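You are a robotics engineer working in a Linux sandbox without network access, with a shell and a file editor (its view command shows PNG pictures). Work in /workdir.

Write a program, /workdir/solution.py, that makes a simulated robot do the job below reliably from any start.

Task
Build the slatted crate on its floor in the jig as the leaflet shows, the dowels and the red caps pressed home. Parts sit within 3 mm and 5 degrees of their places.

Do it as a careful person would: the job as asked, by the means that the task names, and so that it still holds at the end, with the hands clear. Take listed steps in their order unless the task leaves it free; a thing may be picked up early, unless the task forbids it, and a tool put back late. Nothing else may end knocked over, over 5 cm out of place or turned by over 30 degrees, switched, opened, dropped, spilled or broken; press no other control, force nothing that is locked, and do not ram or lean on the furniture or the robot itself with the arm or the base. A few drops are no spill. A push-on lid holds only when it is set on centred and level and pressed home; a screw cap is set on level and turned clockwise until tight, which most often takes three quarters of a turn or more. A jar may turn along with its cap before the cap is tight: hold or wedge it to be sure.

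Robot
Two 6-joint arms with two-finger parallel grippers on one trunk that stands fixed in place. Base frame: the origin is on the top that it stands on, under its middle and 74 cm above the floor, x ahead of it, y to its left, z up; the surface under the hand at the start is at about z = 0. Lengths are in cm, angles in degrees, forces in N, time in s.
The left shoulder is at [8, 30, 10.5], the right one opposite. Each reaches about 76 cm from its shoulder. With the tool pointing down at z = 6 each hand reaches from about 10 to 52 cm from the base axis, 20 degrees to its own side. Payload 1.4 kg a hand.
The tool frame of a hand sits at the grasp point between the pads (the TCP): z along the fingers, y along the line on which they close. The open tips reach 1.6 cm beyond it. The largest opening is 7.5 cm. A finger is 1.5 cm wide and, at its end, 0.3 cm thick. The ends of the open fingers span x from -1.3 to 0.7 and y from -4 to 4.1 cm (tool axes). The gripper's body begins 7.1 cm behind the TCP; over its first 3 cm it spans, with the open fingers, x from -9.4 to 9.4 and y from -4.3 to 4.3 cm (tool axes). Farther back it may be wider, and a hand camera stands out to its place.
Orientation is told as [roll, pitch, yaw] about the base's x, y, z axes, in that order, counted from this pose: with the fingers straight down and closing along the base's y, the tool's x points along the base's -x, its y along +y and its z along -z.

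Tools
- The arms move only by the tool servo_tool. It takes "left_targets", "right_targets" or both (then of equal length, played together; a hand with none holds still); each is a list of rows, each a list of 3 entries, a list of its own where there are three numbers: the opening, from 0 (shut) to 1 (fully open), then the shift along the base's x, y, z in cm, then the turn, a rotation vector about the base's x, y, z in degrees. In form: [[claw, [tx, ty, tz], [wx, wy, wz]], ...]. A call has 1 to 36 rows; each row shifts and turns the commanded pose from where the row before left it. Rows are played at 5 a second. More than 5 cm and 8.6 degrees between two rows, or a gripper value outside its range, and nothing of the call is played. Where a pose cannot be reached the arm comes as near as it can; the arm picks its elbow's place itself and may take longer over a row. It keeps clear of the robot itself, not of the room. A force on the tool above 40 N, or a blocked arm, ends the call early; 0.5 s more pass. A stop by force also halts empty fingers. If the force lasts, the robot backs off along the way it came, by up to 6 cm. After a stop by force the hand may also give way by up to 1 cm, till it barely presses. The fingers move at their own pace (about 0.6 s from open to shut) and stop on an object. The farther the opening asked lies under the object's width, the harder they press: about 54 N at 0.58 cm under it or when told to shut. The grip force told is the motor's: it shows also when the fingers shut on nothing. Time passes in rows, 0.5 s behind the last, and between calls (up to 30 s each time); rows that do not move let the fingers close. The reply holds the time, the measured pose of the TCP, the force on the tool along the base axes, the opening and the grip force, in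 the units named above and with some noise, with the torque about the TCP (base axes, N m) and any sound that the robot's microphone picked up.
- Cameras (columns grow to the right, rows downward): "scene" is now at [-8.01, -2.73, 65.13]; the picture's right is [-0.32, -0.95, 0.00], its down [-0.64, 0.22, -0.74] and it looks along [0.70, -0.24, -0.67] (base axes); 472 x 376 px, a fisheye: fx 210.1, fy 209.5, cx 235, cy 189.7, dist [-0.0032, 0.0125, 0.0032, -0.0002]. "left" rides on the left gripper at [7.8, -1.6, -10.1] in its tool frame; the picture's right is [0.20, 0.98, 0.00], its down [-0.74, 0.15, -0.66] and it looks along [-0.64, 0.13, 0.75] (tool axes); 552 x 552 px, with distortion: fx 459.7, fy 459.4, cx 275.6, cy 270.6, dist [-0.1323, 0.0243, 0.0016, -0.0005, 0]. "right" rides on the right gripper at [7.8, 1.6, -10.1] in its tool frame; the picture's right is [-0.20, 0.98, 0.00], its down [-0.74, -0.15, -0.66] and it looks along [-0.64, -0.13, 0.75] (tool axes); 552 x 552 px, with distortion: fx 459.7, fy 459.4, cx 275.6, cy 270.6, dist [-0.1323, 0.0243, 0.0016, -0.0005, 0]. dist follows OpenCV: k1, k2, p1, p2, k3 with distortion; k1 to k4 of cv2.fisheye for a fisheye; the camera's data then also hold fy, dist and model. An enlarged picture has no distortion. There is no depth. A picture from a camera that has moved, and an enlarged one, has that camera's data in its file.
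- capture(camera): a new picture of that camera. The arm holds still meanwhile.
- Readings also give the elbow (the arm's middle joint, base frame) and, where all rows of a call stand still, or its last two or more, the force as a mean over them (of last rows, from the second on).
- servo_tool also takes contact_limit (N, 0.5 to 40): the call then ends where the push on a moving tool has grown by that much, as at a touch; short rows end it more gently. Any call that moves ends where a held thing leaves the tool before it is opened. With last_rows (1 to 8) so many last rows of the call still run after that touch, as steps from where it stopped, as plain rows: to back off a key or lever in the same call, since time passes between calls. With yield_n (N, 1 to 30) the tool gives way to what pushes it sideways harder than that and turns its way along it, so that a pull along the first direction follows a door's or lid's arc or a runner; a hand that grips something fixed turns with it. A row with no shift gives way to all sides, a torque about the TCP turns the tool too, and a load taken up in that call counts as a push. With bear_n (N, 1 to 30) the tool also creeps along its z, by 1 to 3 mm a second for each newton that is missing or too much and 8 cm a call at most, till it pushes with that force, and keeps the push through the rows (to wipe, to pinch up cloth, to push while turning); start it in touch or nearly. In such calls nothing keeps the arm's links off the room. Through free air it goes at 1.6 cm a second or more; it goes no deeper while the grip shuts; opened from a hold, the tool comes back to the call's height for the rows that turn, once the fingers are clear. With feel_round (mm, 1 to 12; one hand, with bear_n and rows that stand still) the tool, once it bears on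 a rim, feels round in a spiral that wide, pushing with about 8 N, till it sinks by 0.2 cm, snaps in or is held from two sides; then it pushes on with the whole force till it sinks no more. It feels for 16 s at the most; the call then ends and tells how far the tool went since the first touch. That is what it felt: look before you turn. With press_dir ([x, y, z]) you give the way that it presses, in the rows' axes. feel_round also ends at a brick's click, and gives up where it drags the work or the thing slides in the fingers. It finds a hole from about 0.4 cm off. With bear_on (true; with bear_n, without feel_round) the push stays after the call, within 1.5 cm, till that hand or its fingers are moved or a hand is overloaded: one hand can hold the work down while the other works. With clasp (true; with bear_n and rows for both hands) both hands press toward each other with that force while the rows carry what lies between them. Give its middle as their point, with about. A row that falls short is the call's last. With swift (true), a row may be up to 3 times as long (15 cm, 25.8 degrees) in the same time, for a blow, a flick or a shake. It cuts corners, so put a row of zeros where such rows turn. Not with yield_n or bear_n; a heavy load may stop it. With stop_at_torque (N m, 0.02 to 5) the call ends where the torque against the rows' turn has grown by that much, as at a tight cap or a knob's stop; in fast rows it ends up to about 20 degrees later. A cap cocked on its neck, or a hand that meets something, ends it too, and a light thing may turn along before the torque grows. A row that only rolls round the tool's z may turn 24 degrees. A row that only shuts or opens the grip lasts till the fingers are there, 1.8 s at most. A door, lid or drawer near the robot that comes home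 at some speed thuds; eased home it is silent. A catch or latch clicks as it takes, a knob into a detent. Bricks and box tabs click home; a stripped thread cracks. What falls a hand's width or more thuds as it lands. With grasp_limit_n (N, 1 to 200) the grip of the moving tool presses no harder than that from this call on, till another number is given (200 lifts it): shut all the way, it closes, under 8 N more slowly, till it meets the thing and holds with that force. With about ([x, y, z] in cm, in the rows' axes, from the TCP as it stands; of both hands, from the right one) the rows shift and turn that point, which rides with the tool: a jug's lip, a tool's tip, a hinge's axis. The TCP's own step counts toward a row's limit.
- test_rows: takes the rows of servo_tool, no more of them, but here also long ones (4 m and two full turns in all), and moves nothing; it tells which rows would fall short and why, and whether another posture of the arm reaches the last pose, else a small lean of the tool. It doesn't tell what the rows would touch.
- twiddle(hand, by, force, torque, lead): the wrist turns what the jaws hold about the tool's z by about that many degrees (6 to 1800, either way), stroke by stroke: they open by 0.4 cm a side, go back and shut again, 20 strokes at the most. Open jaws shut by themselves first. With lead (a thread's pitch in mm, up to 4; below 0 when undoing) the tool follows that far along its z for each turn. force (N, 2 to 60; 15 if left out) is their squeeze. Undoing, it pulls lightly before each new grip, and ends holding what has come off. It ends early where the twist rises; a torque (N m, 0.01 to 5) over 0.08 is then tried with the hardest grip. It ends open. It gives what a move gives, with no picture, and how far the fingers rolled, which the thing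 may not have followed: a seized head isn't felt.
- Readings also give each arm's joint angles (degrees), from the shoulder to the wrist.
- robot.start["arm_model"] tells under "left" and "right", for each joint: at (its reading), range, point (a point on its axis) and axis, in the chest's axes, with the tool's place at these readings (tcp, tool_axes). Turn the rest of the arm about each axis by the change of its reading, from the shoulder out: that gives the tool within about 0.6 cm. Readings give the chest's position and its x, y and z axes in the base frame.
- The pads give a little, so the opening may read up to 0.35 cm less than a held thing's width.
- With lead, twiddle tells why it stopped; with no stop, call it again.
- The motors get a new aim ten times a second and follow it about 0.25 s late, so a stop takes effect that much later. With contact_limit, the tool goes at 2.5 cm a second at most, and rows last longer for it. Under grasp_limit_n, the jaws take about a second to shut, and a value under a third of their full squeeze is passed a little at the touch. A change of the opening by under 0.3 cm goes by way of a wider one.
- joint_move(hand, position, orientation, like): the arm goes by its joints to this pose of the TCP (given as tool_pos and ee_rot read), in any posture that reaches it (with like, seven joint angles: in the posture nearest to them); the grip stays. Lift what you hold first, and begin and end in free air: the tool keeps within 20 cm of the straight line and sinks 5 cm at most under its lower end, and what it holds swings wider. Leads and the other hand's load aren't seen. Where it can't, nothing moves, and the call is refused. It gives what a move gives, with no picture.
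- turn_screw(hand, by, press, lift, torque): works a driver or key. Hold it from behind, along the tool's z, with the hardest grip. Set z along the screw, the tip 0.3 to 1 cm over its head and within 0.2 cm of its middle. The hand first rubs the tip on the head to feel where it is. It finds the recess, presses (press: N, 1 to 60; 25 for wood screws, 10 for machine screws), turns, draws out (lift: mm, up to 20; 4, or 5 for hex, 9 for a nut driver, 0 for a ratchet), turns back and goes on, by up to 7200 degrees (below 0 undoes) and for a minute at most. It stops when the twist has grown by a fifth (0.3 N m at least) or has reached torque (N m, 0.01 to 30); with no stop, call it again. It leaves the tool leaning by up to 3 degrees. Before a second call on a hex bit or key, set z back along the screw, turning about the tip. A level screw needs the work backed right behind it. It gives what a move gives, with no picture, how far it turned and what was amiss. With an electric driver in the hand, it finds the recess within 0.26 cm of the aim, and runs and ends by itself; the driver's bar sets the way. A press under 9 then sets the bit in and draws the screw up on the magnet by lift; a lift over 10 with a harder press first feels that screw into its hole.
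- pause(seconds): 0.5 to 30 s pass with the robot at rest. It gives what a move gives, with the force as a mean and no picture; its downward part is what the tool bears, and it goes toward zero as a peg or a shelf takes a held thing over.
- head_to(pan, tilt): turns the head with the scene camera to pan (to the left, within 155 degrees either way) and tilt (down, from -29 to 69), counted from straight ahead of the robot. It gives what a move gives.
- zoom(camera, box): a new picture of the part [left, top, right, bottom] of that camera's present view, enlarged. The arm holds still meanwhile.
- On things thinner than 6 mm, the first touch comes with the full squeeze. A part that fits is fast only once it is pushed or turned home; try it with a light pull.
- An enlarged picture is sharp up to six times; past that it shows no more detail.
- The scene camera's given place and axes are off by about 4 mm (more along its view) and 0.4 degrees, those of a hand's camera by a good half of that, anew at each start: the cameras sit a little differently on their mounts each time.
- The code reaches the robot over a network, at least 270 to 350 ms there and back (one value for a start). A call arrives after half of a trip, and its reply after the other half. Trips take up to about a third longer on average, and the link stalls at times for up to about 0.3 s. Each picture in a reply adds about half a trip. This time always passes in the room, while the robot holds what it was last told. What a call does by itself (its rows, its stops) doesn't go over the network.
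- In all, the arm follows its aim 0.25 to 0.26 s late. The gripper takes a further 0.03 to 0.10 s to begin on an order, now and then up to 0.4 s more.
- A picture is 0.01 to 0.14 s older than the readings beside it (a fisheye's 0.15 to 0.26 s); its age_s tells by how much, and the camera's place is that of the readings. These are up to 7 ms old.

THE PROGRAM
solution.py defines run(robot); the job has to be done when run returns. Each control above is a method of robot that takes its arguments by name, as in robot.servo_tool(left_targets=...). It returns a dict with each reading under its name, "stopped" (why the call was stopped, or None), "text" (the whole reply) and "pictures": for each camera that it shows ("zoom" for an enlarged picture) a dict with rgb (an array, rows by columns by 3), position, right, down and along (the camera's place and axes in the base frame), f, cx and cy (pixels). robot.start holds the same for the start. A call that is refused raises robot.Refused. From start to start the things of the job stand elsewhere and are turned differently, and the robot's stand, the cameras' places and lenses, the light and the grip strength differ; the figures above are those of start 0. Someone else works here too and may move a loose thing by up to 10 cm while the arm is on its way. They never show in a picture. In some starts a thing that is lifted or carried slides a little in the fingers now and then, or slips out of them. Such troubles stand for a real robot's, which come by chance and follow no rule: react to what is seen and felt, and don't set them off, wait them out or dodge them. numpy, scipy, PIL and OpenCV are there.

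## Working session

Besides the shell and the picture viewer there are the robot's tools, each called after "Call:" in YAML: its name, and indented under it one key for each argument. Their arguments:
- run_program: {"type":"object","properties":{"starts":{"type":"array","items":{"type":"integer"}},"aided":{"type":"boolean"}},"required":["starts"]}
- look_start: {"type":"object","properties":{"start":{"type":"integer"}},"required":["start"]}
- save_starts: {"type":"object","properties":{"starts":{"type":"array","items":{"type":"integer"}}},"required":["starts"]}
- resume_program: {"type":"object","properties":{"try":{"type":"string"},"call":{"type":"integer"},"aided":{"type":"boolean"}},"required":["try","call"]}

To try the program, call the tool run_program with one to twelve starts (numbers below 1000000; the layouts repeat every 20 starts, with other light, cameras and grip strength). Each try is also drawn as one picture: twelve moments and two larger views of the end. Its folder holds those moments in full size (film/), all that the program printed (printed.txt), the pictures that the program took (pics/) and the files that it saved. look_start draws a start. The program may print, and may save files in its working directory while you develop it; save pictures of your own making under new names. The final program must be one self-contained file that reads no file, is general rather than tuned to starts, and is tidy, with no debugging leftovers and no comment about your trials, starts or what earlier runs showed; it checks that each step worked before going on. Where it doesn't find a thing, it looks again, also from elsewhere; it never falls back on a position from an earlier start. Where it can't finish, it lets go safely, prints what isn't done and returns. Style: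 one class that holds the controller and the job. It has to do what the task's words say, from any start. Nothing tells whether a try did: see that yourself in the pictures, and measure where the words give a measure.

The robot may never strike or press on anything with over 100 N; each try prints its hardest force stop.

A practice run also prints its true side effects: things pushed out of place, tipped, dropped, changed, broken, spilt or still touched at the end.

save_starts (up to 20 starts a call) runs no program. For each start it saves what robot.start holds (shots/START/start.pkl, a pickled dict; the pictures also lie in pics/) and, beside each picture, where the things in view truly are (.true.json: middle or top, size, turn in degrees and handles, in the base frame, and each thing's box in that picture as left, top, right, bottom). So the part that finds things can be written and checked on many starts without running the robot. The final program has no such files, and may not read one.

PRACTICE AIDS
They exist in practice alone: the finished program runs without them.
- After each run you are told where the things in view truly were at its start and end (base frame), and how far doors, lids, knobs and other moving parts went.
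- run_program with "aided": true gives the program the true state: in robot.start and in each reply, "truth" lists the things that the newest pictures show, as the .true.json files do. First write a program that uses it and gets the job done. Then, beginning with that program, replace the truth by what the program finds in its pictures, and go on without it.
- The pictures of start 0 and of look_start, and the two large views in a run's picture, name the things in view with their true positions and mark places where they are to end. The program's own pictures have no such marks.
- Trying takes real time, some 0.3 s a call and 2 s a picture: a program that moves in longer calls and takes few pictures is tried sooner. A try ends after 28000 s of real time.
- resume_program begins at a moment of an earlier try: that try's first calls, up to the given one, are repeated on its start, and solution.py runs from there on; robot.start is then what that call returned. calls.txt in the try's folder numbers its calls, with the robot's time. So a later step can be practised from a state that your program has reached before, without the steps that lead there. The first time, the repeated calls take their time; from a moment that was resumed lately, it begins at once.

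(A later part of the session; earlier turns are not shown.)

```bash
cd /workdir && cat src/e_grips.py src/k_model.py
```

```text
# ---------------------------------------------------------------- ways to hold the parts
# A hold is the pose of the tool in the frame of the part.

TIP_CLEARANCE = 0.3
PRESS_PITCH = 10.4 * DEG                                          # a push straight down then runs through the wrist
PITCHES = np.array([-25, -15, -5, 3, 10, 15, 20, 25, 30, 35, 40]) * DEG


def skimming(T, gap, level):
    """The tool pose moved up or down until its lowest fingertip is just clear of a level."""
    return shifted(T, (level + TIP_CLEARANCE - carry(T, gripper("left", gap).tips)[:, 2].min()) * EZ)


def middle_of(shape):
    return (shape.hull.min(0) + shape.hull.max(0)) / 2


def is_fallen(shape, T):
    """Whether a part in this pose lies on its side or on its head."""
    return T[2, 2] < (abs(T[2, 1]) if shape.reach else 0.7)


def width_in(shape, hold):
    return round(np.ptp(shape.hull[:, 2 if abs(hold[2, 1]) > 0.7 else 1]), 1)


def holds(shape, T):
    """The holds of a part that lies in this pose, each with its cost, the best first."""
    found = fallen_holds(shape, T) if is_fallen(shape, T) else upright_holds(shape)
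    return sorted(found, key=lambda entry: entry[0])


def upright_holds(shape):
    for pitch in np.r_[PITCHES, np.array([46, 53, 60]) * DEG] if shape.name == "dowel" else PITCHES:
        cost = abs(pitch - PRESS_PITCH) / (20 * DEG)
        if shape.name == "dowel":
            for extra, height in ((0, 8.2), (0.7, 10.3)):
                yield 2 * min(cost, 0.75 + cost / 4) + extra, aimed((0, 0, height), 0, pitch)
        elif shape.name == "cap":
            yield 2 * cost, skimming(aimed((-math.sin(pitch), 0, 0), 0, pitch), 2.4, 0.1)
        else:
            for along in np.arange(-shape.reach, shape.reach + 1, 2):
                T = aimed((along - math.sin(pitch), 0, 0), 0, pitch)
                yield cost + (along / 3.5) ** 2, skimming(T, 2.4, -SLAT_THICK / 2)


def fallen_holds(shape, T):
    """Holds from above on a fallen part. They cost the less, the more they come from its top."""
    if shape.reach:
        length, up = EX, max((EY, -EY, -EZ), key=lambda axis: T[2, :3] @ axis)
    elif T[2, 2] < -0.7:
        length, up = EX, -EZ
    else:
        length, up = EZ, unit(T[2, :3] * [1, 1, 0])
    for way, pitch in itertools.product((length, -length), np.r_[-40 * DEG, -33 * DEG, PITCHES]):
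        lying = pose(np.array([way, np.cross(up, way), up]).T, middle_of(shape))
        half = carry(inverse(lying), shape.hull).max(0)
        for along in {"dowel": (-4.2, -2.5, 0, 2.5, 4.2), "cap": (0,)}.get(shape.name, (-2.5, 0, 2.5)):
            tool = aimed((along - math.sin(pitch), 0, 0), 0, pitch)
            hold = lying @ skimming(tool, 2.4, -half[2] - 0.22 * (shape.name == "dowel"))
            if shape.name == "dowel":
                yield 5 - abs(along) / 2 + 2 * hold[2, 2] * np.sign(along * way[2]), hold
            else:
                yield 3 + abs(along) / 3 + 3 * hold[2, 2] + abs(pitch - PRESS_PITCH) / 2, hold


def alike(shape, T):
    """The poses in which a part, with the same side up, looks as in this one."""
    count = 2 if shape.reach else 24
    return [T @ hinge(2, 2 * math.pi * k / count) for k in range(count)]


def turned_over(shape, T):
    return T @ hinge(0, math.pi, 2 * middle_of(shape))


def grasps(shape, T, hold, skews):
    """Tool poses, with their costs, from which the fingers close to about this hold.

    A bar may be taken with the tool rolled or skewed; it then turns between the closing pads.
    """
    poses = [T] if is_fallen(shape, T) and T[2, 2] > -0.7 else alike(shape, T)
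    found = [(0.0, U @ hold) for U in poses]
    if is_fallen(shape, T):
        length = T[:3, 0 if shape.reach else 2]
        pads = carry(T @ hold, EZ)
        level = carry(T @ hold, gripper("left", 2.4).tips)[:, 2].min() - TIP_CLEARANCE
        for roll in (-16, -8, 8, 16):
            tool = pose(turn(length * roll * DEG), pads) @ shifted(T @ hold, -pads)
            found.append((abs(roll) / 6, skimming(tool, width_in(shape, hold) + 1.2, level)))
    elif shape.reach:
        for U, roll, skew in itertools.product(poses, (-17, -12, -6, 6, 12, 17), skews):
            lean = hinge(2, skew * DEG, hold[:3, 3] + hold[:3, 2]) @ hinge(0, roll * DEG)
            tool = skimming(lean @ pose(hold[:3, :3], -hold[:3, 2]), 7.0 if skew else 3.6, -SLAT_THICK / 2)
            found.append((abs(roll) / 6 + abs(skew) / 6, U @ tool))
    return found


def letting_go(shape, hold):
    """The pose over the table's origin in which to let go of a part: as upright as the hand's bulk allows."""
    axis, body = unit(np.cross(EZ, hold[:3, 2])), gripper("left", width_in(shape, hold) + 1.0)
    if shape.reach:
        axis = np.sign(axis) * (np.abs(axis) == np.abs(axis).max())
    poses = [pose(turn(axis * tilt * DEG)) for tilt in range(0, 180, 3)]
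    for T in [hinge(1, 90 * DEG) @ hinge(2, -heading(hold[:3, 2]))] if shape.name == "dowel" else poses:
        level = min(carry(T, shape.hull)[:, 2].min(), carry(T @ hold, body.tips)[:, 2].min())
        if carry(T @ hold, body.bulges)[:, 2].min() > level + 0.6 + 4 * (1 - T[2, 2]).clip(0, 0.2):
            break
    return shifted(T, -carry(T, middle_of(shape)) * [1, 1, 0] - level * EZ)


def strain(arm, q):
    """The cost of a posture near the joints' stops, with a stretched elbow or with a twisted wrist."""
    return (max(0.0, 1.6 - joint_room(arm, q) / (5 * DEG)) + max(0.0, 3.2 - q[2] / (20 * DEG))
            + abs(q[4] - math.pi / 2) + abs(q[5]) / 2)


def bar_pose(shape, here, there, end, roll=0.0):
    """The pose of a bar whose hole at this end opens underneath at here, the other toward there."""
    x = unit(here - there) * end
    y = unit(np.cross(EZ, x))
    R = turn(roll * x) @ np.array([x, y, np.cross(x, y)]).T
    return pose(R, here - R @ (end * shape.reach, 0, -SLAT_THICK / 2))


def upright(T, p):
    """The pose at p that differs least from T while its z axis points up."""
    axis = np.cross(T[:3, 2], EZ)
    return pose(turn(unit(axis) * math.atan2(size(axis), T[2, 2])) @ T[:3, :3], p)

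# ---------------------------------------------------------------- the controller and the job

FOOT_TILT = -1.0 * DEG
OFFSET_SPREAD = np.array([0.45, 0.4, 0.5, 2.6, 1.5, 2.7]) * DEG
SAG = np.array([0, 0.012, 0.0, 0.033, 0.06, 0.07]) * DEG          # per cm of the hand's lever
SAG_SPREAD = np.array([0, 0.006, 0.008, 0.02, 0.025, 0.08]) * DEG
BACKLASH = np.array([-0.16, -0.02, 0, 0, -0.09, -0.04]) * DEG
WOBBLE_SPREAD = np.array([0.09, 0.04, 0.05, 0.09, 0.09, 0.09]) * DEG
LEAST_STEP = np.array([0.04, 0.05, 0.06, 0.08, 0.1, 0.13]) * DEG
COMMAND_SPREAD = np.repeat([0.1, 0.2 * DEG], 3)
JOINT_REACH = np.array([40, 40, 35, 25, 20, 14])                  # about how far each joint swings things
PARKED = np.array([-110, 26, 40, 76, 90, 0]) * DEG
TURNED_IN = np.array([39, 29, 41, 76, 90, 0]) * DEG
CALIBRATION_POSES = [(40, 30, 22, 0, 18), (60, 24, 20, 55, 8), (20, 22, 20, 70, 10),
                     (-5, 20, 20, -75, 5), (10, 33, 21, -45, 22), (-45, 17, 20, 10, -3)]
DETOURS = np.array([[0, -5, 0, 0, 0, 0], [0, -12, 0, 0, 0, 0], [0, -25, 0, 0, 0, 0], [0, -10, 8, 0, 0, 0],
                    [0, -25, 15, 0, 0, 0], [0, -6, -10, 5, 0, 0], [0, -15, -25, 10, 0, 0]]) * DEG
UNCHARTED = balls_at(np.r_[lattice((12, -90, 10), (60, 90, 10), 4), lattice((54, -90, 14), (54, 90, 30), 4)], 3.0)
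APPROACHES = [(0, 6.5, 0), (0, 5, 0), (1.5, 5.5, 6), (3, 5, 0), (2, 5, 12), (5, 3, 0), (0, 3.5, 0), (4, 4, 8)]
LOST = 4                                                          # so many pictures in a row miss a lost part
TRIES = 8
SETBACKS = (RuntimeError, ValueError, TypeError, LookupError)
HOVER, BITE, RAISED = 0.27, 0.46, 1.25                            # over and past a mouth; a bar's far end over its own
ASIDES = np.r_[np.zeros((2, 3)), 0.13 * circle(4)]                # where a part is tried round a mouth


class CrateBuilder:
    def __init__(self, robot):
        self.robot = robot
        self.reading = robot.start
        self.state, self.covariance = np.zeros(0), np.zeros((0, 0))
        self.frames = []
        self.arms = {hand: self.new_arm(hand) for hand in SIDE}
        self.head = self.new_frame(None, np.eye(4), 0, 0)
        self.head.wide_view = make_view(robot.start["pictures"]["scene"])
        self.head.camera = self.new_frame(self.head, np.eye(4), (0.3, 0.3, 0.5), 0.45 * DEG)
        self.things, self.lost = [], []
        self.floor = None
        self.fixtures = [block((-99, -199, -9), (99, 199, -0.6))]
        self.furniture = stand_balls()
        self.clutter = UNCHARTED
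        self.unsafe = None
        self.album, self.chart = [], new_chart()
        self.cache = {}
        self.todo, self.dowels = leaflet(), {}
        self.attempt, self.snapped = None, False
        self.chance = np.random.default_rng(0)

    # ------------------------------------------------------------ the model of the scene

    def new_state(self, spread, mean=0.0):
        at = slice(len(self.state), len(self.state) + len(spread))
        self.state = np.r_[self.state, mean + np.zeros(len(spread))]
        self.covariance = np.pad(self.covariance, (0, len(spread)))
        self.covariance[at, at] = np.diag(np.square(spread))
        return at

    def new_frame(self, parent, T, shift, angle):
        frame = Record(at=self.new_state(np.zeros(6)), parent=parent, T=T.copy(), hand=None, table=None)
        self.loosen(frame, shift, angle)
        self.frames.append(frame)
        return frame

    def new_arm(self, hand):
        """An arm as it truly stands; under `told` it is as its motors take it to be."""
        start, told = self.told_pose(hand), Record(hand=hand, parent=Record(T=pose(p=FOOT[hand])), offset=0)
        foot = self.new_frame(None, hinge(1, FOOT_TILT, FOOT[hand]), (2, 1, 0.5), (0.25 * DEG, 0.45 * DEG, 0))
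        arm = Record(hand=hand, told=told, parent=foot, q=joints_for(told, start), sense=np.zeros(6), command=start,
                     opening=FULL_GAP, gap=FULL_GAP, offset=np.zeros(6), load=None, width=0.0, shunned=[])
        arm.at = self.new_state(np.r_[OFFSET_SPREAD, SAG_SPREAD, np.full(6, 0.04 * DEG), WOBBLE_SPREAD],
                                np.r_[np.zeros(6), SAG, BACKLASH, np.zeros(6)])
        arm.camera = self.new_frame(arm, CAMERA_MOUNT[hand], (0.15, 0.15, 0.3), 0.22 * DEG)
        self.pin(arm, None, start, 0.15, 10.0)
        return arm

    def new_thing(self, kind, T, shift, angle, parent=None):
        thing = self.new_frame(parent, T, shift, angle)
        thing.shape, thing.missed = SHAPES[kind], 0
        thing.fitted, thing.place, thing.sockets = False, None, {}
        self.things.append(thing)
        return thing

    def forget(self, thing):
        self.things = [other for other in self.things if other is not thing]
        self.frames = [frame for frame in self.frames if frame is not thing]
        if thing.at.stop == len(self.state):
            rest = slice(thing.at.start)
            self.state, self.covariance = self.state[rest], self.covariance[rest, rest]

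    def loosen(self, frame, shift, angle, anew=False, axes=np.eye(3), pivot=ORIGIN):
        """Admits that a frame may have moved this much; anew, it forgets what was known of it."""
        if anew:
            self.covariance[frame.at], self.covariance[:, frame.at] = 0, 0
        root = twist_map(pose(axes, pivot)) * np.r_[shift * np.ones(3), angle * np.ones(3)]
        self.covariance[frame.at, frame.at] += root @ root.T

    def attach(self, thing, parent, T, shift, angle):
        """From now on the thing rides with this parent, from the pose T in the base frame."""
        thing.parent, thing.T = parent, inverse(self.where(parent)) @ T
        self.loosen(thing, shift, angle, anew=True, axes=T[:3, :3].T)

    def error_map(self, arm, q, sense):
        """How an arm's part of the state adds to its joint readings."""
        links = link_poses(arm, q)
        weight = levers(arm, links, carry(links[6], (-3, 0, -10)))
        return np.c_[np.eye(6), np.diag(weight), np.diag(sense), np.eye(6)]

    def true_joints(self, arm):
        return arm.q + self.error_map(arm, arm.q, arm.sense) @ self.state[arm.at]

    def where(self, frame):
        """The pose of a thing, a camera or an arm's tool in the base frame."""
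        if frame is None:
            return np.eye(4)
        if frame.hand:
            return tool_pose(frame, self.true_joints(frame))
        return self.where(frame.parent) @ frame.T

    def sensitivity(self, frame):
        """How that pose moves with each number of the state."""
        W = np.zeros((6, len(self.state)))
        while frame is not None:
            if frame.hand:
                twists = joint_twists(frame, link_poses(frame, self.true_joints(frame)))
                W[:, frame.at] = twists @ self.error_map(frame, frame.q, frame.sense)
            else:
                W[:, frame.at] = twist_map(self.where(frame))
            frame = frame.parent
        return W

    def relation(self, frame, origin):
        """A frame's pose as seen from another, its sensitivity to the state, and its covariance."""
        T = self.where(frame)
        H = twist_map(inverse(T)) @ (self.sensitivity(frame) - self.sensitivity(origin))
        return inverse(self.where(origin)) @ T, H, H @ self.covariance @ H.T

    def correct(self, fit, H):
        basis, triangle = np.linalg.qr(fit.rows)
        spread = triangle @ H @ self.covariance
        gain = np.linalg.solve(spread @ (triangle @ H).T + np.eye(len(spread)), spread).T
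        self.state += gain @ (basis.T @ fit.target)
        self.covariance -= gain @ spread
        self.covariance = (self.covariance + self.covariance.T) / 2
        for frame in self.frames:
            frame.T = frame.T @ small(self.state[frame.at])
            self.state[frame.at] = 0

    def pin(self, frame, origin, T, shift, angle):
        """Corrects the model by a frame's pose T as seen from another, known within this shift and angle."""
        Y, H, _ = self.relation(frame, origin)
        rows = np.diag(1 / np.r_[shift * np.ones(3), angle * np.ones(3)])
        self.correct(Record(rows=rows, target=rows @ as_step(inverse(Y) @ T)), H)

    def tie(self, thing, point, dowel):
        """Corrects the model by a dowel running through this point of a thing."""
        Y, H, _ = self.relation(thing, dowel)
        rows = Y[:2, :3] @ np.c_[np.eye(3), np.cross(point, np.eye(3))] / HOLE_PLAY
        self.correct(Record(rows=rows, target=-carry(Y, point)[:2] / HOLE_PLAY), H)

    def note_joints(self, arm, q):
        """Takes new joint readings; the farther the arm went, the less its last wobble tells.

        `sense` tells where each motor stands within its gear's play, from -1 to 1.
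        """
        play = np.maximum(-self.state[arm.at][12:18], 0.06 * DEG)
        sense = np.clip(arm.sense + (q - arm.q) / play, -1, 1)
        keep = math.exp(-size(q - arm.q) / (25 * DEG))
        wobble = slice(arm.at.stop - 6, arm.at.stop)
        self.state[wobble] *= keep
        self.covariance[wobble] *= keep
        self.covariance[:, wobble] *= keep
        shaken = 0.2 * np.minimum(play, size(q - arm.q)) * (1 + np.abs(sense - arm.sense) / 2)
        self.covariance[wobble, wobble] += np.diag((1 - keep ** 2) * WOBBLE_SPREAD ** 2 + shaken ** 2)
        arm.q, arm.sense = q, sense
        arm.offset = self.true_joints(arm) - q

    def told_pose(self, hand):
        R = Rotation.from_euler("xyz", self.reading[hand + "_ee_rot"], degrees=True).as_matrix()
        return pose(R, self.reading[hand + "_tool_pos"]) @ POINT_DOWN

    def robot_screen(self, camera):
        """The arms as a solid, grown enough to cover all that they may hide from this camera."""
        pieces = []
        for hand, arm in self.arms.items():
            links = link_poses(arm, self.true_joints(arm))
            hand_solid = placed(gripper(hand, round(arm.gap, 1)).solid, links[6])
            if camera is arm.camera:
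                pieces += [grown(hand_solid[:-2], 0.12), grown(arm_solid(links), 0.8)]
            else:
                pieces += [grown(hand_solid, 0.25), grown(arm_solid(links), 0.8)]
        return np.concatenate(pieces)

    def attend(self, view):
        """Turns to a picture, and frees what was worked out from the last one."""
        if view.camera is self.head.camera:
            self.head.T = view.told
        if view.cache is not self.cache:
            self.cache.clear()
            self.cache = view.cache

    def solids(self, margin, without=None):
        things = [placed(thing.shape.solid, self.where(thing)) for thing in self.things if thing is not without]
        return grown(np.concatenate(things + self.fixtures), margin)

    def sight(self, view, thing, need=0.25):
        """Corrects the model by what a picture shows of a thing.

        Returns the fit if it was seen, False if it is missing, None if the picture can't tell.
        """
        self.attend(view)
        Y, H, covariance = self.relation(thing, view.camera)
        if not in_frame(view, pixels(view, carry(Y, thing.shape.balls[::5, :3]))).any():
            return None
        screen = placed(np.r_[view.screen, self.solids(0.11, thing)], inverse(self.where(view.camera)))

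        def marks_at(Y):
            eye = inverse(Y)[:3, 3]
            marks = shown_marks(view, Y, outline(thing.shape, eye, view.focal[0]), screen)
            return marks[~hidden(thing.shape.solid, eye, marks[:, :3], -0.03)] if thing.shape.edges else marks

        fit = fit_outline(view, Y, covariance, marks_at)
        if fit is None:
            return None
        seen = fit.support > need + 2 / len(fit.marks) and fit.surprise < 30
        seen = seen and (thing.fitted or ends_agree(thing.shape, fit))
        if seen:
            self.correct(fit, H)
            self.update_view(view)
        view.fits.append((thing, Y, Record(step=fit.step, marks=fit.marks[:, :3].astype(np.float16), hits=fit.hits.astype(np.float16), support=fit.support, surprise=fit.surprise), seen))  #DEV
        return fit if seen else False if len(fit.marks) > 28 else None

    def update_view(self, view):
        T = self.where(view.camera)
        if view.camera.parent.hand:
            view.screen = placed(view.screen, T @ inverse(view.T))
        view.T = T

    def register(self, view):
        """Places a camera roughly, by all things in its picture at once. False if they don't fit."""
        self.attend(view)
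        Y, H, covariance = self.relation(self.floor, view.camera)

        def marks_at(Y):
            lines = []
            for thing in self.things:
                T = inverse(self.floor.T) @ self.where(thing)
                lines += [np.c_[carry(T, line[:, :3]), line[:, 3:] @ T[:3, :3].T]
                          for line in outline(thing.shape, inverse(Y @ T)[:3, 3], view.focal[0])]
            return shown_marks(view, Y, lines, placed(view.screen, inverse(view.T)))

        fit = fit_outline(view, Y, covariance, marks_at)
        if fit is None or fit.support < 0.5 or len(fit.marks) < 80:
            return False
        self.correct(Record(rows=fit.rows / 12, target=fit.target / 12), H)
        self.update_view(view)
        return True

    def sight_fingers(self, view, arm):
        """Places a hand's camera by the tips of its open fingers."""
        Y, H, covariance = self.relation(arm, arm.camera)
        fit = fit_outline(view, Y, covariance, lambda Y: shown_marks(view, Y, finger_outline(), view.screen[:0]))
        if fit.support > 0.4:
            self.correct(fit, H)
            view.T = self.where(view.camera)
            view.screen = self.robot_screen(view.camera)
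```

```bash
cd /workdir && cat src/l_move.py src/m_look.py
```

```text
    # ------------------------------------------------------------ moving the arms

    def ask(self, control, **arguments):
        try:
            reply = getattr(self.robot, control)(**arguments)
        except self.robot.Refused as refusal:
            raise RuntimeError(f"{control} was refused: {refusal}") from None
        if "left_tool_pos" in reply:
            self.reading = reply
        self.snapped |= "snap" in reply["text"]
        return reply

    def read_arm(self, arm):
        q = joints_for(arm.told, self.told_pose(arm.hand))
        self.note_joints(arm, np.delete(self.reading[arm.hand + "_joint angles"], 2) * DEG if q is None else q)
        arm.gap = self.reading[arm.hand + "_finger_gap"]

    def play(self, arm, commands, back_off=True):
        """Sends commanded poses as rows. A call that is cut short is a setback; from a limit the arm backs off."""
        commands = [T for A, B in zip([arm.command] + commands, commands) for T in straight(A, B, 4.9, 8.4 * DEG)]
        for first in range(0, len(commands), 36):
            poses = [arm.command] + commands[first:first + 36]
            rows = [servo_row(arm.opening, A, B) for A, B in zip(poses, poses[1:])]
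            reply = self.ask("servo_tool", **{arm.hand + "_targets": rows})
            self.read_arm(arm)
            arm.command = poses[-1]
            if reply["stopped"] or "approached as far" in reply["text"]:
                arm.command = self.told_pose(arm.hand)
                if back_off and not reply["stopped"]:
                    reached = np.argmin([size((T - arm.command)[:3, 3]) for T in poses])
                    self.play(arm, poses[max(reached - 1, 0)::-1][:3], back_off=False)
                raise RuntimeError(f"the {arm.hand} arm stopped ({reply['stopped'] or 'out of reach'})")

    def allows(self, arm, T, gap):
        """Whether the robot lets the tool take a pose, as far as it can tell now; near its own body it is asked."""
        q = joints_for(arm, T)
        links = link_poses(arm, q)
        solid = np.r_[placed(gripper(arm.hand, gap).solid, links[6]), arm_solid(links)[3:]]
        if min(clearance(solid, stand_balls()), clearance(solid[:-3], own_balls(links)[:-3])) > 4.5:
            return True
        row = servo_row(gap, arm.command, shifted(tool_pose(arm.told, q - arm.offset), -0.3 * EZ))
        answer = self.ask("test_rows", **{arm.hand + "_targets": [row]})["text"]
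        in_the_way = "the other arm" in answer and not self.is_parked(self.arms[OTHER[arm.hand]])
        return in_the_way or "no clear posture" not in answer

    def set_fingers(self, arm, opening):
        arm.opening = min(opening, FULL_GAP)
        self.play(arm, [arm.command] * 2)

    def follow(self, arm, path, learn=0.3):
        """Goes through true joint angles, one set a row, and learns this share of what the tool misses at the end.

        A moving joint is led by its play and friction. One that rests is held in the middle of both.
        """
        last, sense, commands = self.true_joints(arm), np.zeros(6), []
        for q in path:
            going = np.abs(q - last) > LEAST_STEP
            sense, last = np.where(going, np.sign(q - last), sense), np.where(going, q, last)
            aim = within_stops(arm.told, q - self.error_map(arm, q, sense) @ self.state[arm.at], 0.7 * DEG)
            commands.append(tool_pose(arm.told, aim + FRICTION_LAG * sense))
        self.play(arm, commands + 2 * commands[-1:])
        self.moves.append((arm.hand, len(path), learn, self.n, sense, aim, aim + FRICTION_LAG * sense, arm.q))  #DEV
        links = link_poses(arm.told, arm.q)
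        H = np.linalg.inv(twist_map(inverse(links[6])) @ joint_twists(arm, links))[sense != 0] * COMMAND_SPREAD
        miss = H.T @ np.linalg.solve(H @ H.T + (0.03 * DEG) ** 2 * np.eye(len(H)), (arm.q - aim)[sense != 0])
        arm.command = arm.command @ small(learn * COMMAND_SPREAD * miss / max(1, size(miss) / 4))

    def glide(self, arm, T, pace=1.0, learn=0.3):
        """Moves the tool straight to a pose, by about this many cm a row, easing in at the end."""
        poses = straight(self.where(arm), T, pace, 3 * pace * DEG)
        if len(poses) > 1 and pace > 0.5:
            poses[-1:] = straight(poses[-2], T, pace / 2.5)
        path = [joints_for(arm, U) for U in poses]
        if any(q is None or joint_room(arm, q) < -2.5 * DEG for q in path):
            raise RuntimeError(f"the {arm.hand} arm can't get there")
        self.follow(arm, [eased(arm, q) for q in path], learn)

    def nudge(self, arm, point, target, learn=0.4):
        """Takes a point of the tool frame to a target close by. The soft wrist rests; the stiff joints do it."""
        q = self.true_joints(arm)
        rows = int(size(target - carry(self.where(arm), point)) / 0.3) + 1
        self.follow(arm, np.linspace(q, reaching(arm, q, point, target), rows + 1)[1:], learn)

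    def settle(self, arm, point, target, tolerance=0.045):
        for _ in range(5):
            if size((target - carry(self.where(arm), point)) * [1, 1, 0.4]) < tolerance:
                break
            self.nudge(arm, point, target)

    def travel(self, arm, goal, opening=None):
        """Goes to joint angles by a path that is clear of everything, if need be after parking the other arm."""
        opening = arm.opening if opening is None else opening
        self.make_way(arm, [goal])
        for margin, guesses in ((2.0, 15), (1.4, 30), (1.3, 60), (0.7, 100)):
            if guesses > 30 and goal is not PARKED:
                self.park(self.arms[OTHER[arm.hand]])
            stations = self.route(arm, goal, arm.gap if arm.load else max(arm.gap, opening), margin, guesses)
            if stations is not None:
                return self.go_along(arm, stations, opening)
        raise RuntimeError(f"there is no clear path for the {arm.hand} arm")

    def go_along(self, arm, stations, opening):
        """Goes from one set of joint angles to the next, slowly at the bends."""
        path = np.concatenate([*np.linspace(stations[:-1], stations[1:], 30, endpoint=False, axis=1), stations[-1:]])
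        poses = np.array([tool_pose(arm, q) for q in path])
        steps = np.array([as_step(inverse(A) @ B) for A, B in zip(poses, poses[1:])])
        rows = np.maximum(size(steps[:, :3]) / 3.8, size(steps[:, 3:]) / (6.5 * DEG)) * (1.25 if arm.load else 1)
        passed = np.r_[0, np.cumsum(rows)]
        from_bend = np.abs(passed[1:, None] - rows[:, None] / 2 - passed[::30]).min(1)
        clock = np.r_[0, np.cumsum(rows / np.clip(np.sqrt(from_bend / 2), 0.12, 1))]
        ticks = np.linspace(0, clock[-1], int(clock[-1]) + 2)[1:]
        arm.opening = opening
        self.follow(arm, np.array([np.interp(ticks, clock, angles) for angles in path.T]).T)

    def park(self, arm):
        if not self.is_parked(arm):
            self.travel(arm, PARKED)

    def is_parked(self, arm):
        return size(self.true_joints(arm) - PARKED) < 8 * DEG

    def make_way(self, arm, postures):
        """Parks the other arm if it would be close to this one in any of these postures."""
        other = self.arms[OTHER[arm.hand]]
        balls = arm_balls(other, link_poses(other, self.true_joints(other)))
        for q in postures:
            links = link_poses(arm, q)
            solid = [arm_solid(links), placed(gripper(arm.hand, FULL_GAP).solid, links[6])]
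            solid += [placed(arm.load.shape.solid, links[6] @ arm.load.T)] if arm.load else []
            if clearance(np.concatenate(solid), balls) < 3:
                self.park(other)
                break

    # ------------------------------------------------------------ room to move

    def obstacles(self, *without):
        """Balls on everything that stands on the table, but for these things and what the hands hold."""
        standing = [thing for thing in self.things
                    if not any(thing is other for other in (*without, *(arm.load for arm in self.arms.values())))]
        parts = [carry_balls(self.where(thing), thing.shape.balls) for thing in standing]
        return np.concatenate(parts + [self.furniture, self.clutter])

    def room(self, arm, q, gap, balls, load=None):
        """The least clearance of an arm and its load; parts far from the fingertips count as bigger."""
        links = link_poses(arm, q)
        tool, body, own = links[6], gripper(arm.hand, round(gap, 1)), own_balls(links)
        offset = balls[:, :3] - carry(tool, (0, 0, -7))
        distance = np.sqrt(np.einsum("ij,ij->i", offset, offset)) - balls[:, 3]
        solid = placed(np.r_[body.solid[:6], grown(body.solid[6:], 0.3)], tool)
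        gaps = [carry(tool, body.tips)[:, 2].min() + 0.2, carry(tool, body.bulges)[:, 2].min() - 0.4,
                clearance(solid, np.r_[own, balls[distance < 15]]),
                clearance(arm_solid(links)[2:], balls[(balls[:, 2] > 7.5) & (distance < 45)]) - 0.6]
        if load is not None:
            gaps += [carry(tool @ load.T, load.shape.hull)[:, 2].min() + 0.5,
                     clearance(placed(load.shape.solid, tool @ load.T), np.r_[own, balls[distance < 26]])]
        return min(gaps)

    def posture(self, arm, T, gaps, balls, margin=0.3, load=None):
        """The joint angles for a tool pose, if it is in reach and clear with the fingers at each of these gaps."""
        q = joints_for(arm, T)
        if q is None or joint_room(arm, q) < 2.5 * DEG or any(self.room(arm, q, g, balls, load) < margin for g in gaps):
            return None
        return q

    def route(self, arm, goal, gap, margin, guesses):
        """Joint angles to pass through on the shortest clear way; near its ends less room will do."""
        other = self.arms[OTHER[arm.hand]]
        balls = arm_balls(other, link_poses(other, self.true_joints(other))) + [0, 0, 0, 1]
        balls, start = np.r_[self.obstacles(), balls], self.true_joints(arm)
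        ends = [(q, self.room(arm, q, gap, balls, arm.load) - 0.2) for q in (start, goal)]

        def spare_room(q):
            wanted = min([margin] + [room + 0.07 * size((q - end) * JOINT_REACH) for end, room in ends])
            return self.room(arm, q, gap, balls, arm.load) - wanted

        def clear(a, b):
            length, gone = size((b - a) * JOINT_REACH), 0.0
            while gone < length:
                spare = spare_room(a + (b - a) * gone / length)
                if spare < 0:
                    return False
                gone += 0.7 + 0.7 * min(spare, 3)
            return True

        mix = self.chance.uniform(-0.2, 1.2, (guesses, 1)).clip(0, 1)
        guessed = start + mix * (goal - start) + self.chance.normal((0, -12, -10, 5, 0, 0), 14, (guesses, 6)) * DEG
        between = within_stops(arm, np.r_[start + DETOURS, goal + DETOURS, guessed], 3 * DEG)
        nodes = np.array([start, goal] + [q for q in between if spare_room(q) > 0])
        lengths, checked = size((nodes[:, None] - nodes) * JOINT_REACH) + 8, set()
        while True:
            distance, onward = dijkstra(lengths, indices=1, return_predecessors=True)
            if np.isinf(distance[0]):
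                return None
            way = [0]
            while way[-1] != 1:
                way.append(onward[way[-1]])
            for a, b in zip(way, way[1:]):
                if (a, b) not in checked and not clear(nodes[a], nodes[b]):
                    lengths[a, b] = lengths[b, a] = 0
                    break
                checked.add((a, b))
            else:
                return nodes[way]

    # ------------------------------------------------------------ looking

    def adopt(self, picture, camera):
        view = make_view(picture)
        view.camera = camera
        if camera is self.head.camera:
            self.head.T = view.told
        else:
            arm = camera.parent
            self.note_joints(arm, joints_for(arm.told, view.told @ inverse(CAMERA_MOUNT[arm.hand])))
        view.T, view.screen = self.where(camera), self.robot_screen(camera)
        view.fits = []  #DEV
        return view

    def hand_view(self, arm):
        return self.adopt(self.ask("capture", camera=arm.hand)["pictures"][arm.hand], arm.camera)

    def turn_head(self, pan, tilt):
        self.ask("head_to", pan=float(np.clip(pan / DEG, -100, 100)), tilt=float(np.clip(tilt / DEG, 30, 66)))
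        self.head.wide_view = make_view(self.ask("capture", camera="scene")["pictures"]["scene"])

    def zoom(self, direction, half):
        """An enlarged picture of the scene camera: this many pixels each way round a direction."""
        wide = self.head.wide_view
        centre = pixels(wide, direction @ wide.told[:3, :3])
        centre = np.clip(centre, half, np.array(wide.rgb.shape[1::-1]) - half)
        reply = self.ask("zoom", camera="scene", box=[int(edge) for edge in np.r_[centre - half, centre + half]])
        return self.adopt(reply["pictures"]["zoom"], self.head.camera)

    def scene_view(self, point, radius):
        """An enlarged picture of what lies within a radius of a point."""
        line = point - self.head.wide_view.told[:3, 3]
        if unit(line) @ self.head.wide_view.told[:3, 2] < math.cos(25 * DEG):
            self.turn_head(heading(line), math.asin(-unit(line)[2]))
            line = point - self.head.wide_view.told[:3, 3]
        return self.zoom(line, int(np.clip(self.head.wide_view.focal[0] * radius / size(line), 40, 90)))

    def study(self, view, *done):
        """Corrects the model by all other things in a picture, and notes loose ones that aren't in their place."""
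        for thing in self.things:
            if not any(thing is other for other in done):
                seen = self.sight(view, thing, 0.35)
                if seen is not None and thing.parent is None and not thing.fitted:
                    thing.missed = 0 if seen else thing.missed + 1
                    if thing.missed == 2:
                        self.loosen_lying(thing, 0.4, 2 * DEG)
        view.T = self.where(view.camera)
        return view

    def viewpoint(self, arm, points, distances, elevations, crosswise=None):
        """Joint angles from which a hand's camera has a good view of some points, best across a given heading."""
        hand, other, target = arm.hand, self.arms[OTHER[arm.hand]], points.mean(0)
        links = link_poses(other, self.true_joints(other))
        balls = np.r_[self.obstacles(), arm_balls(other, links) + [0, 0, 0, 3]]
        if other.load:
            balls = np.r_[balls, carry_balls(self.where(other.load), other.load.shape.balls) + [0, 0, 0, 3]]
        screen = np.concatenate([arm_solid(links), placed(gripper(other.hand, round(other.gap, 1)).solid, links[6])])
        now, options = self.true_joints(arm), []
        mounts = [hinge(2, spin) @ hinge(0, -11 * DEG) @ inverse(CAMERA_MOUNT[hand]) for spin in np.arange(12) * 30 * DEG]
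        for azimuth, elevation in itertools.product(np.arange(24) * 15 * DEG, np.array(elevations) * DEG):
            frame = hinge(2, azimuth, target) @ hinge(1, math.pi / 2 + elevation)
            for distance, mount in itertools.product(distances, mounts):
                options.append(joints_for(arm, shifted(frame, -distance * frame[:3, 2]) @ mount))
        options = [now] + [q for q in options if q is not None and joint_room(arm, q) > 4 * DEG and q[1] > -40 * DEG
                           and abs(q[4] - math.pi / 2) < 55 * DEG and q[1:4].sum() > 115 * DEG]

        def first_cost(q):
            line = target - carry(tool_pose(arm, q), CAMERA_MOUNT[hand][:3, 3])
            along = 0 if crosswise is None else abs(math.cos(heading(line) - crosswise))
            return size(line) / 25 + along + min(size((q - now) * JOINT_REACH) / 4, 0.4) + size(q - now) / 10

        best, least = None, np.inf
        for cost, q in sorted(((first_cost(q), q) for q in options), key=lambda entry: entry[0]):
            if cost >= least:
                break
            tool = tool_pose(arm, q)
            camera = tool @ CAMERA_MOUNT[hand]
            rays = carry(inverse(camera), points)
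            own = np.r_[placed(gripper(hand, FULL_GAP).solid[:-2], tool), arm_solid(link_poses(arm, q))[:2]]
            shown = (np.abs(rays[:, :2]).max(1) < 0.58 * rays[:, 2]) & ~hidden(np.r_[screen, own], camera[:3, 3], points, 0.3)
            cost += 3 * (1 - shown.mean())
            if shown.mean() > 0.4 and cost < least and self.room(arm, q, FULL_GAP, balls) > 2:
                best, least = q, cost
        return best

    def post(self, arm, points, distances=(22, 30, 40), elevations=(35, 50, 65), crosswise=None):
        """Takes an empty hand to where its camera sees the points. False if there is no such place."""
        q = self.viewpoint(arm, points, distances, elevations, crosswise)
        stations = None if q is None else self.route(arm, q, FULL_GAP, 1.6, 25)
        if stations is not None and (size(q - stations[0]) > 1e-6 or arm.opening < FULL_GAP):
            self.go_along(arm, stations, FULL_GAP)
        return stations is not None

    # ------------------------------------------------------------ finding the parts

    def loose(self, kind):
        return [thing for thing in self.things if thing.shape.name == kind and not thing.fitted]

    def wanting(self):
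        """The kinds of which fewer are known than the crate takes."""
        known, needed = [thing.shape.name for thing in self.things], [place.kind for place in leaflet()]
        return {kind for kind in needed if known.count(kind) < needed.count(kind)}

    def sweep(self, side):
        """Enlarged pictures of the table to the left (1), ahead (0) or to the right (-1)."""
        self.turn_head(55 * side * DEG, 52 * DEG)
        tiles = [(45 * side, 40), (75 * side, 40), (40 * side, 64), (80 * side, 62)]
        tiles = tiles if side else [(-15, 40), (15, 40), (0, 64)]
        return [self.zoom((hinge(2, pan * DEG) @ hinge(1, tilt * DEG))[:3, 0], 55) for pan, tilt in tiles]

    def survey(self):
        """Finds the floor, the rack and the loose parts, and calibrates cameras and arms on them."""
        for hand, arm in self.arms.items():
            self.sight_fingers(self.hand_view(arm), arm)
            T = self.where(arm)
            self.glide(arm, aimed(T[:3, 3] + 11 * EZ, heading(T[:3, 3] - FOOT[hand]), 30 * DEG), 1.5, learn=0)
            self.persist(self.park, arm)
        views = [view for side in (0, 1, -1) for view in self.sweep(side)]
        self.head.camera.table = table_tint(views)
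        self.find_floor(views)
        for view in views:
            self.take_stock(view)
        for hand, arm in self.arms.items():
            self.persist(self.travel, arm, TURNED_IN)
            for view in self.sweep(SIDE[hand]):
                self.take_stock(view)
            self.persist(self.calibrate, arm)
            self.persist(self.park, arm)
        self.persist(self.find_rack)
        self.persist(self.search, [])
        self.chart_surroundings()
        self.album, self.chart = [], None

    def find_floor(self, views):
        """Enters the crate's floor, and places the scene camera by seeing it with the head turned either way."""
        for y in (0, 25, -25, 50, -50):
            chart = new_chart()
            for view in views:
                add_to_chart(chart, view)
            T = chart_floor(chart)
            if T is not None:
                self.floor = self.new_thing("floor", T, (1.5, 1.5, 0.02), (0.002, 0.002, 2 * DEG))
                if self.sight(self.scene_view(T[:3, 3], 20), self.floor, 0.5):
                    break
                self.forget(self.floor)
            views = [self.scene_view(np.array([35, y, FLOOR_TOP]), 30)]
        else:
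            raise RuntimeError("the crate's floor is nowhere to be seen")
        self.floor.fitted = True
        centre = self.floor.T[:3, 3]
        for aside in (-45 * DEG, 45 * DEG):
            self.turn_head(heading(centre + 13 * EX) + aside, 55 * DEG)
            self.study(self.zoom(centre - self.head.wide_view.told[:3, 3], 55))

    def calibrate(self, arm):
        """Looks at the table from postures that differ in every joint, then at the floor if that showed too little."""
        views = []

        def look():
            views.append(self.hand_view(arm))
            self.sight_fingers(views[-1], arm)
            arm.camera.table = table_tint(views)
            if self.register(views[-1]) or sum(view.camera is arm.camera for view in self.album) > 1:
                self.take_stock(views[-1])

        for swing, out, height, yaw, pitch in CALIBRATION_POSES:
            swing, yaw = -SIDE[arm.hand] * DEG * np.array([swing, swing + yaw])
            T = aimed(carry(hinge(2, swing, FOOT[arm.hand]), (out, 0, height)), yaw, pitch * DEG)
            self.travel(arm, within_stops(arm, joints_for(arm, T), 7 * DEG))
            look()
        for crosswise in np.array([90, 0, 45, 135]) * DEG:
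            if sum(view.camera is arm.camera for view in self.album) > 2:
                return
            if self.post(arm, self.on_floor(SOCKETS), crosswise=crosswise):
                look()
        raise RuntimeError(f"the {arm.hand} hand's camera doesn't show the parts")

    def take_stock(self, view):
        """Studies a picture, keeps it, and enters the wanted parts that it shows."""
        self.album.append(self.study(view))
        if self.wanting() - {"dowel"}:
            add_to_chart(self.chart, view, [self.solids(0.0)])
            camera = view.T
            for kind, T in chart_bars(self.chart) + chart_caps(self.chart):
                self.try_part(view, kind, T, camera)

    def try_part(self, view, kind, T, camera):
        """Enters a wanted part that seems to lie at T to a camera at that pose, if its outline fits there."""
        if kind in self.wanting() and clearance(self.solids(0.0), carry_balls(T, SHAPES[kind].balls)) > -0.9:
            thing = self.new_thing(kind, T, 0, 0)
            self.loosen(thing, (3, 3, 0.01), (0.001, 0.001, 10 * DEG), axes=T[:3, :3].T)
            self.pin(thing, view.camera, inverse(camera) @ T, 0.4, 2.5 * DEG)
            if not self.sight(view, thing, 0.5):
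                self.forget(thing)

    def find_rack(self):
        """Enters the dowels, once a hand sees all four from the side where the pictures suggest a row of rods."""
        chart = new_chart()
        for view in self.album:
            add_rods(chart, view)
        for attempt in range(6):
            T = chart_rack(chart)
            if T is None:
                break
            feet = carry(T, np.outer(RACK_HOLES, EX) + RACK_FOOT * EZ)
            arm = self.nearest_arms(T[:3, 3])[attempt % 3 // 2]
            self.park(self.arms[OTHER[arm.hand]])
            if not self.post(arm, np.r_[feet + 4 * EZ, feet + 13 * EZ], (28, 36), (25, 35, 45),
                             heading(T[:3, 0]) + attempt * (-1) ** attempt * 15 * DEG):
                continue
            view = self.hand_view(arm)
            self.take_stock(view)
            add_rods(chart, view)
            rack = self.new_frame(None, chart_rack(chart), (0.7, 0.7, 0.02), (0, 0, 5 * DEG))
            dowels = [self.new_thing("dowel", pose(p=(x, 0, RACK_FOOT)), (0.05, 0.05, 0), (0.02, 0.02, 0), rack)
                      for x in RACK_HOLES]
            if sum(bool(self.sight(view, dowel, 0.45)) for dowel in dowels) > 2:
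                self.study(self.scene_view(T[:3, 3] + 7 * EZ, 16))
                self.add_fixture(rack.T, [RACK_BOX])
                return
            for frame in (*reversed(dowels), rack):
                self.forget(frame)
        raise RuntimeError("the dowels are nowhere to be seen")

    def add_fixture(self, T, boxes):
        self.fixtures += [placed(block(*box), T) for box in boxes]
        self.furniture = np.concatenate([self.furniture] + [carry_balls(T, box_balls(*box)) for box in boxes])

    def nearest_arms(self, point):
        return sorted(self.arms.values(), key=lambda arm: size(point - FOOT[arm.hand]))

    def search(self, looked):
        """Looks with the hands for what is still wanted: at stray holes and where no picture has shown the table."""
        chart, charted, centre = new_chart(), 0, self.floor.T[:3, 3]
        spots = lattice((-4, -80, 1), (64, 80, 1), 4)
        for _ in range(5):
            if not self.wanting():
                return
            for view in self.album[charted:]:
                add_to_chart(chart, view, [self.solids(0.2)])
            charted = len(self.album)
            around = spots[:, None] + lattice((-4, -4, 0), (4, 4, 0), 2)
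            tints = read_chart(chart.tint, around)
            known = KDTree(self.obstacles()[:-len(self.clutter), :2]).query(around[..., :2])[0] < 2.5
            worth = 6 * np.clip(read_chart(cv2.dilate(chart.holes, disc(3)), spots) - 0.72, 0, 1)
            worth += (np.isnan(tints[..., 0]) & ~known).mean(1) - size(spots - centre) / 60
            worth -= sum(3 * (size(spots - spot) < 10) for spot in (*looked, *FOOT.values(), centre))
            looked.append(spots[worth.argmax()])
            for arm in self.nearest_arms(looked[-1]):
                self.park(self.arms[OTHER[arm.hand]])
                if self.post(arm, looked[-1] + lattice((-12, -12, 0), (12, 12, 0), 4), (30, 37, 45), (45, 60, 75)):
                    self.take_stock(self.hand_view(arm))
                    break
        if self.wanting():
            raise RuntimeError("parts are missing: " + ", ".join(sorted(self.wanting())))

    def chart_surroundings(self):
        """Notes what else stands on the table, and where there is bare table to put a part down."""
        self.add_fixture(self.floor.T, JIG_BOXES)
        chart = new_chart()
        for view in sorted(self.album, key=lambda view: view.camera is self.head.camera):
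            add_to_chart(chart, view, [self.solids(0.3)])
        balls = chart_clutter(chart)
        parts = np.concatenate([carry(self.where(thing), thing.shape.balls[:, :3]) for thing in self.things])
        near = KDTree(np.r_[parts[:, :2], self.furniture[:, :2]])
        self.clutter = np.r_[balls[(near.query(balls[:, :2])[0] > 2.3) & (balls[:, 0] > -6)], chart_leaflets(chart)]
        spots = lattice((-4, -90, 0), (66, 90, 0), 1.0)
        bare = has_colour(read_chart(chart.barest, spots), "table") | (near.query(spots[:, :2])[0] < 3.5)
        self.unsafe = spots[~ndimage.binary_closing(bare.reshape(71, -1), iterations=2).ravel()]
```

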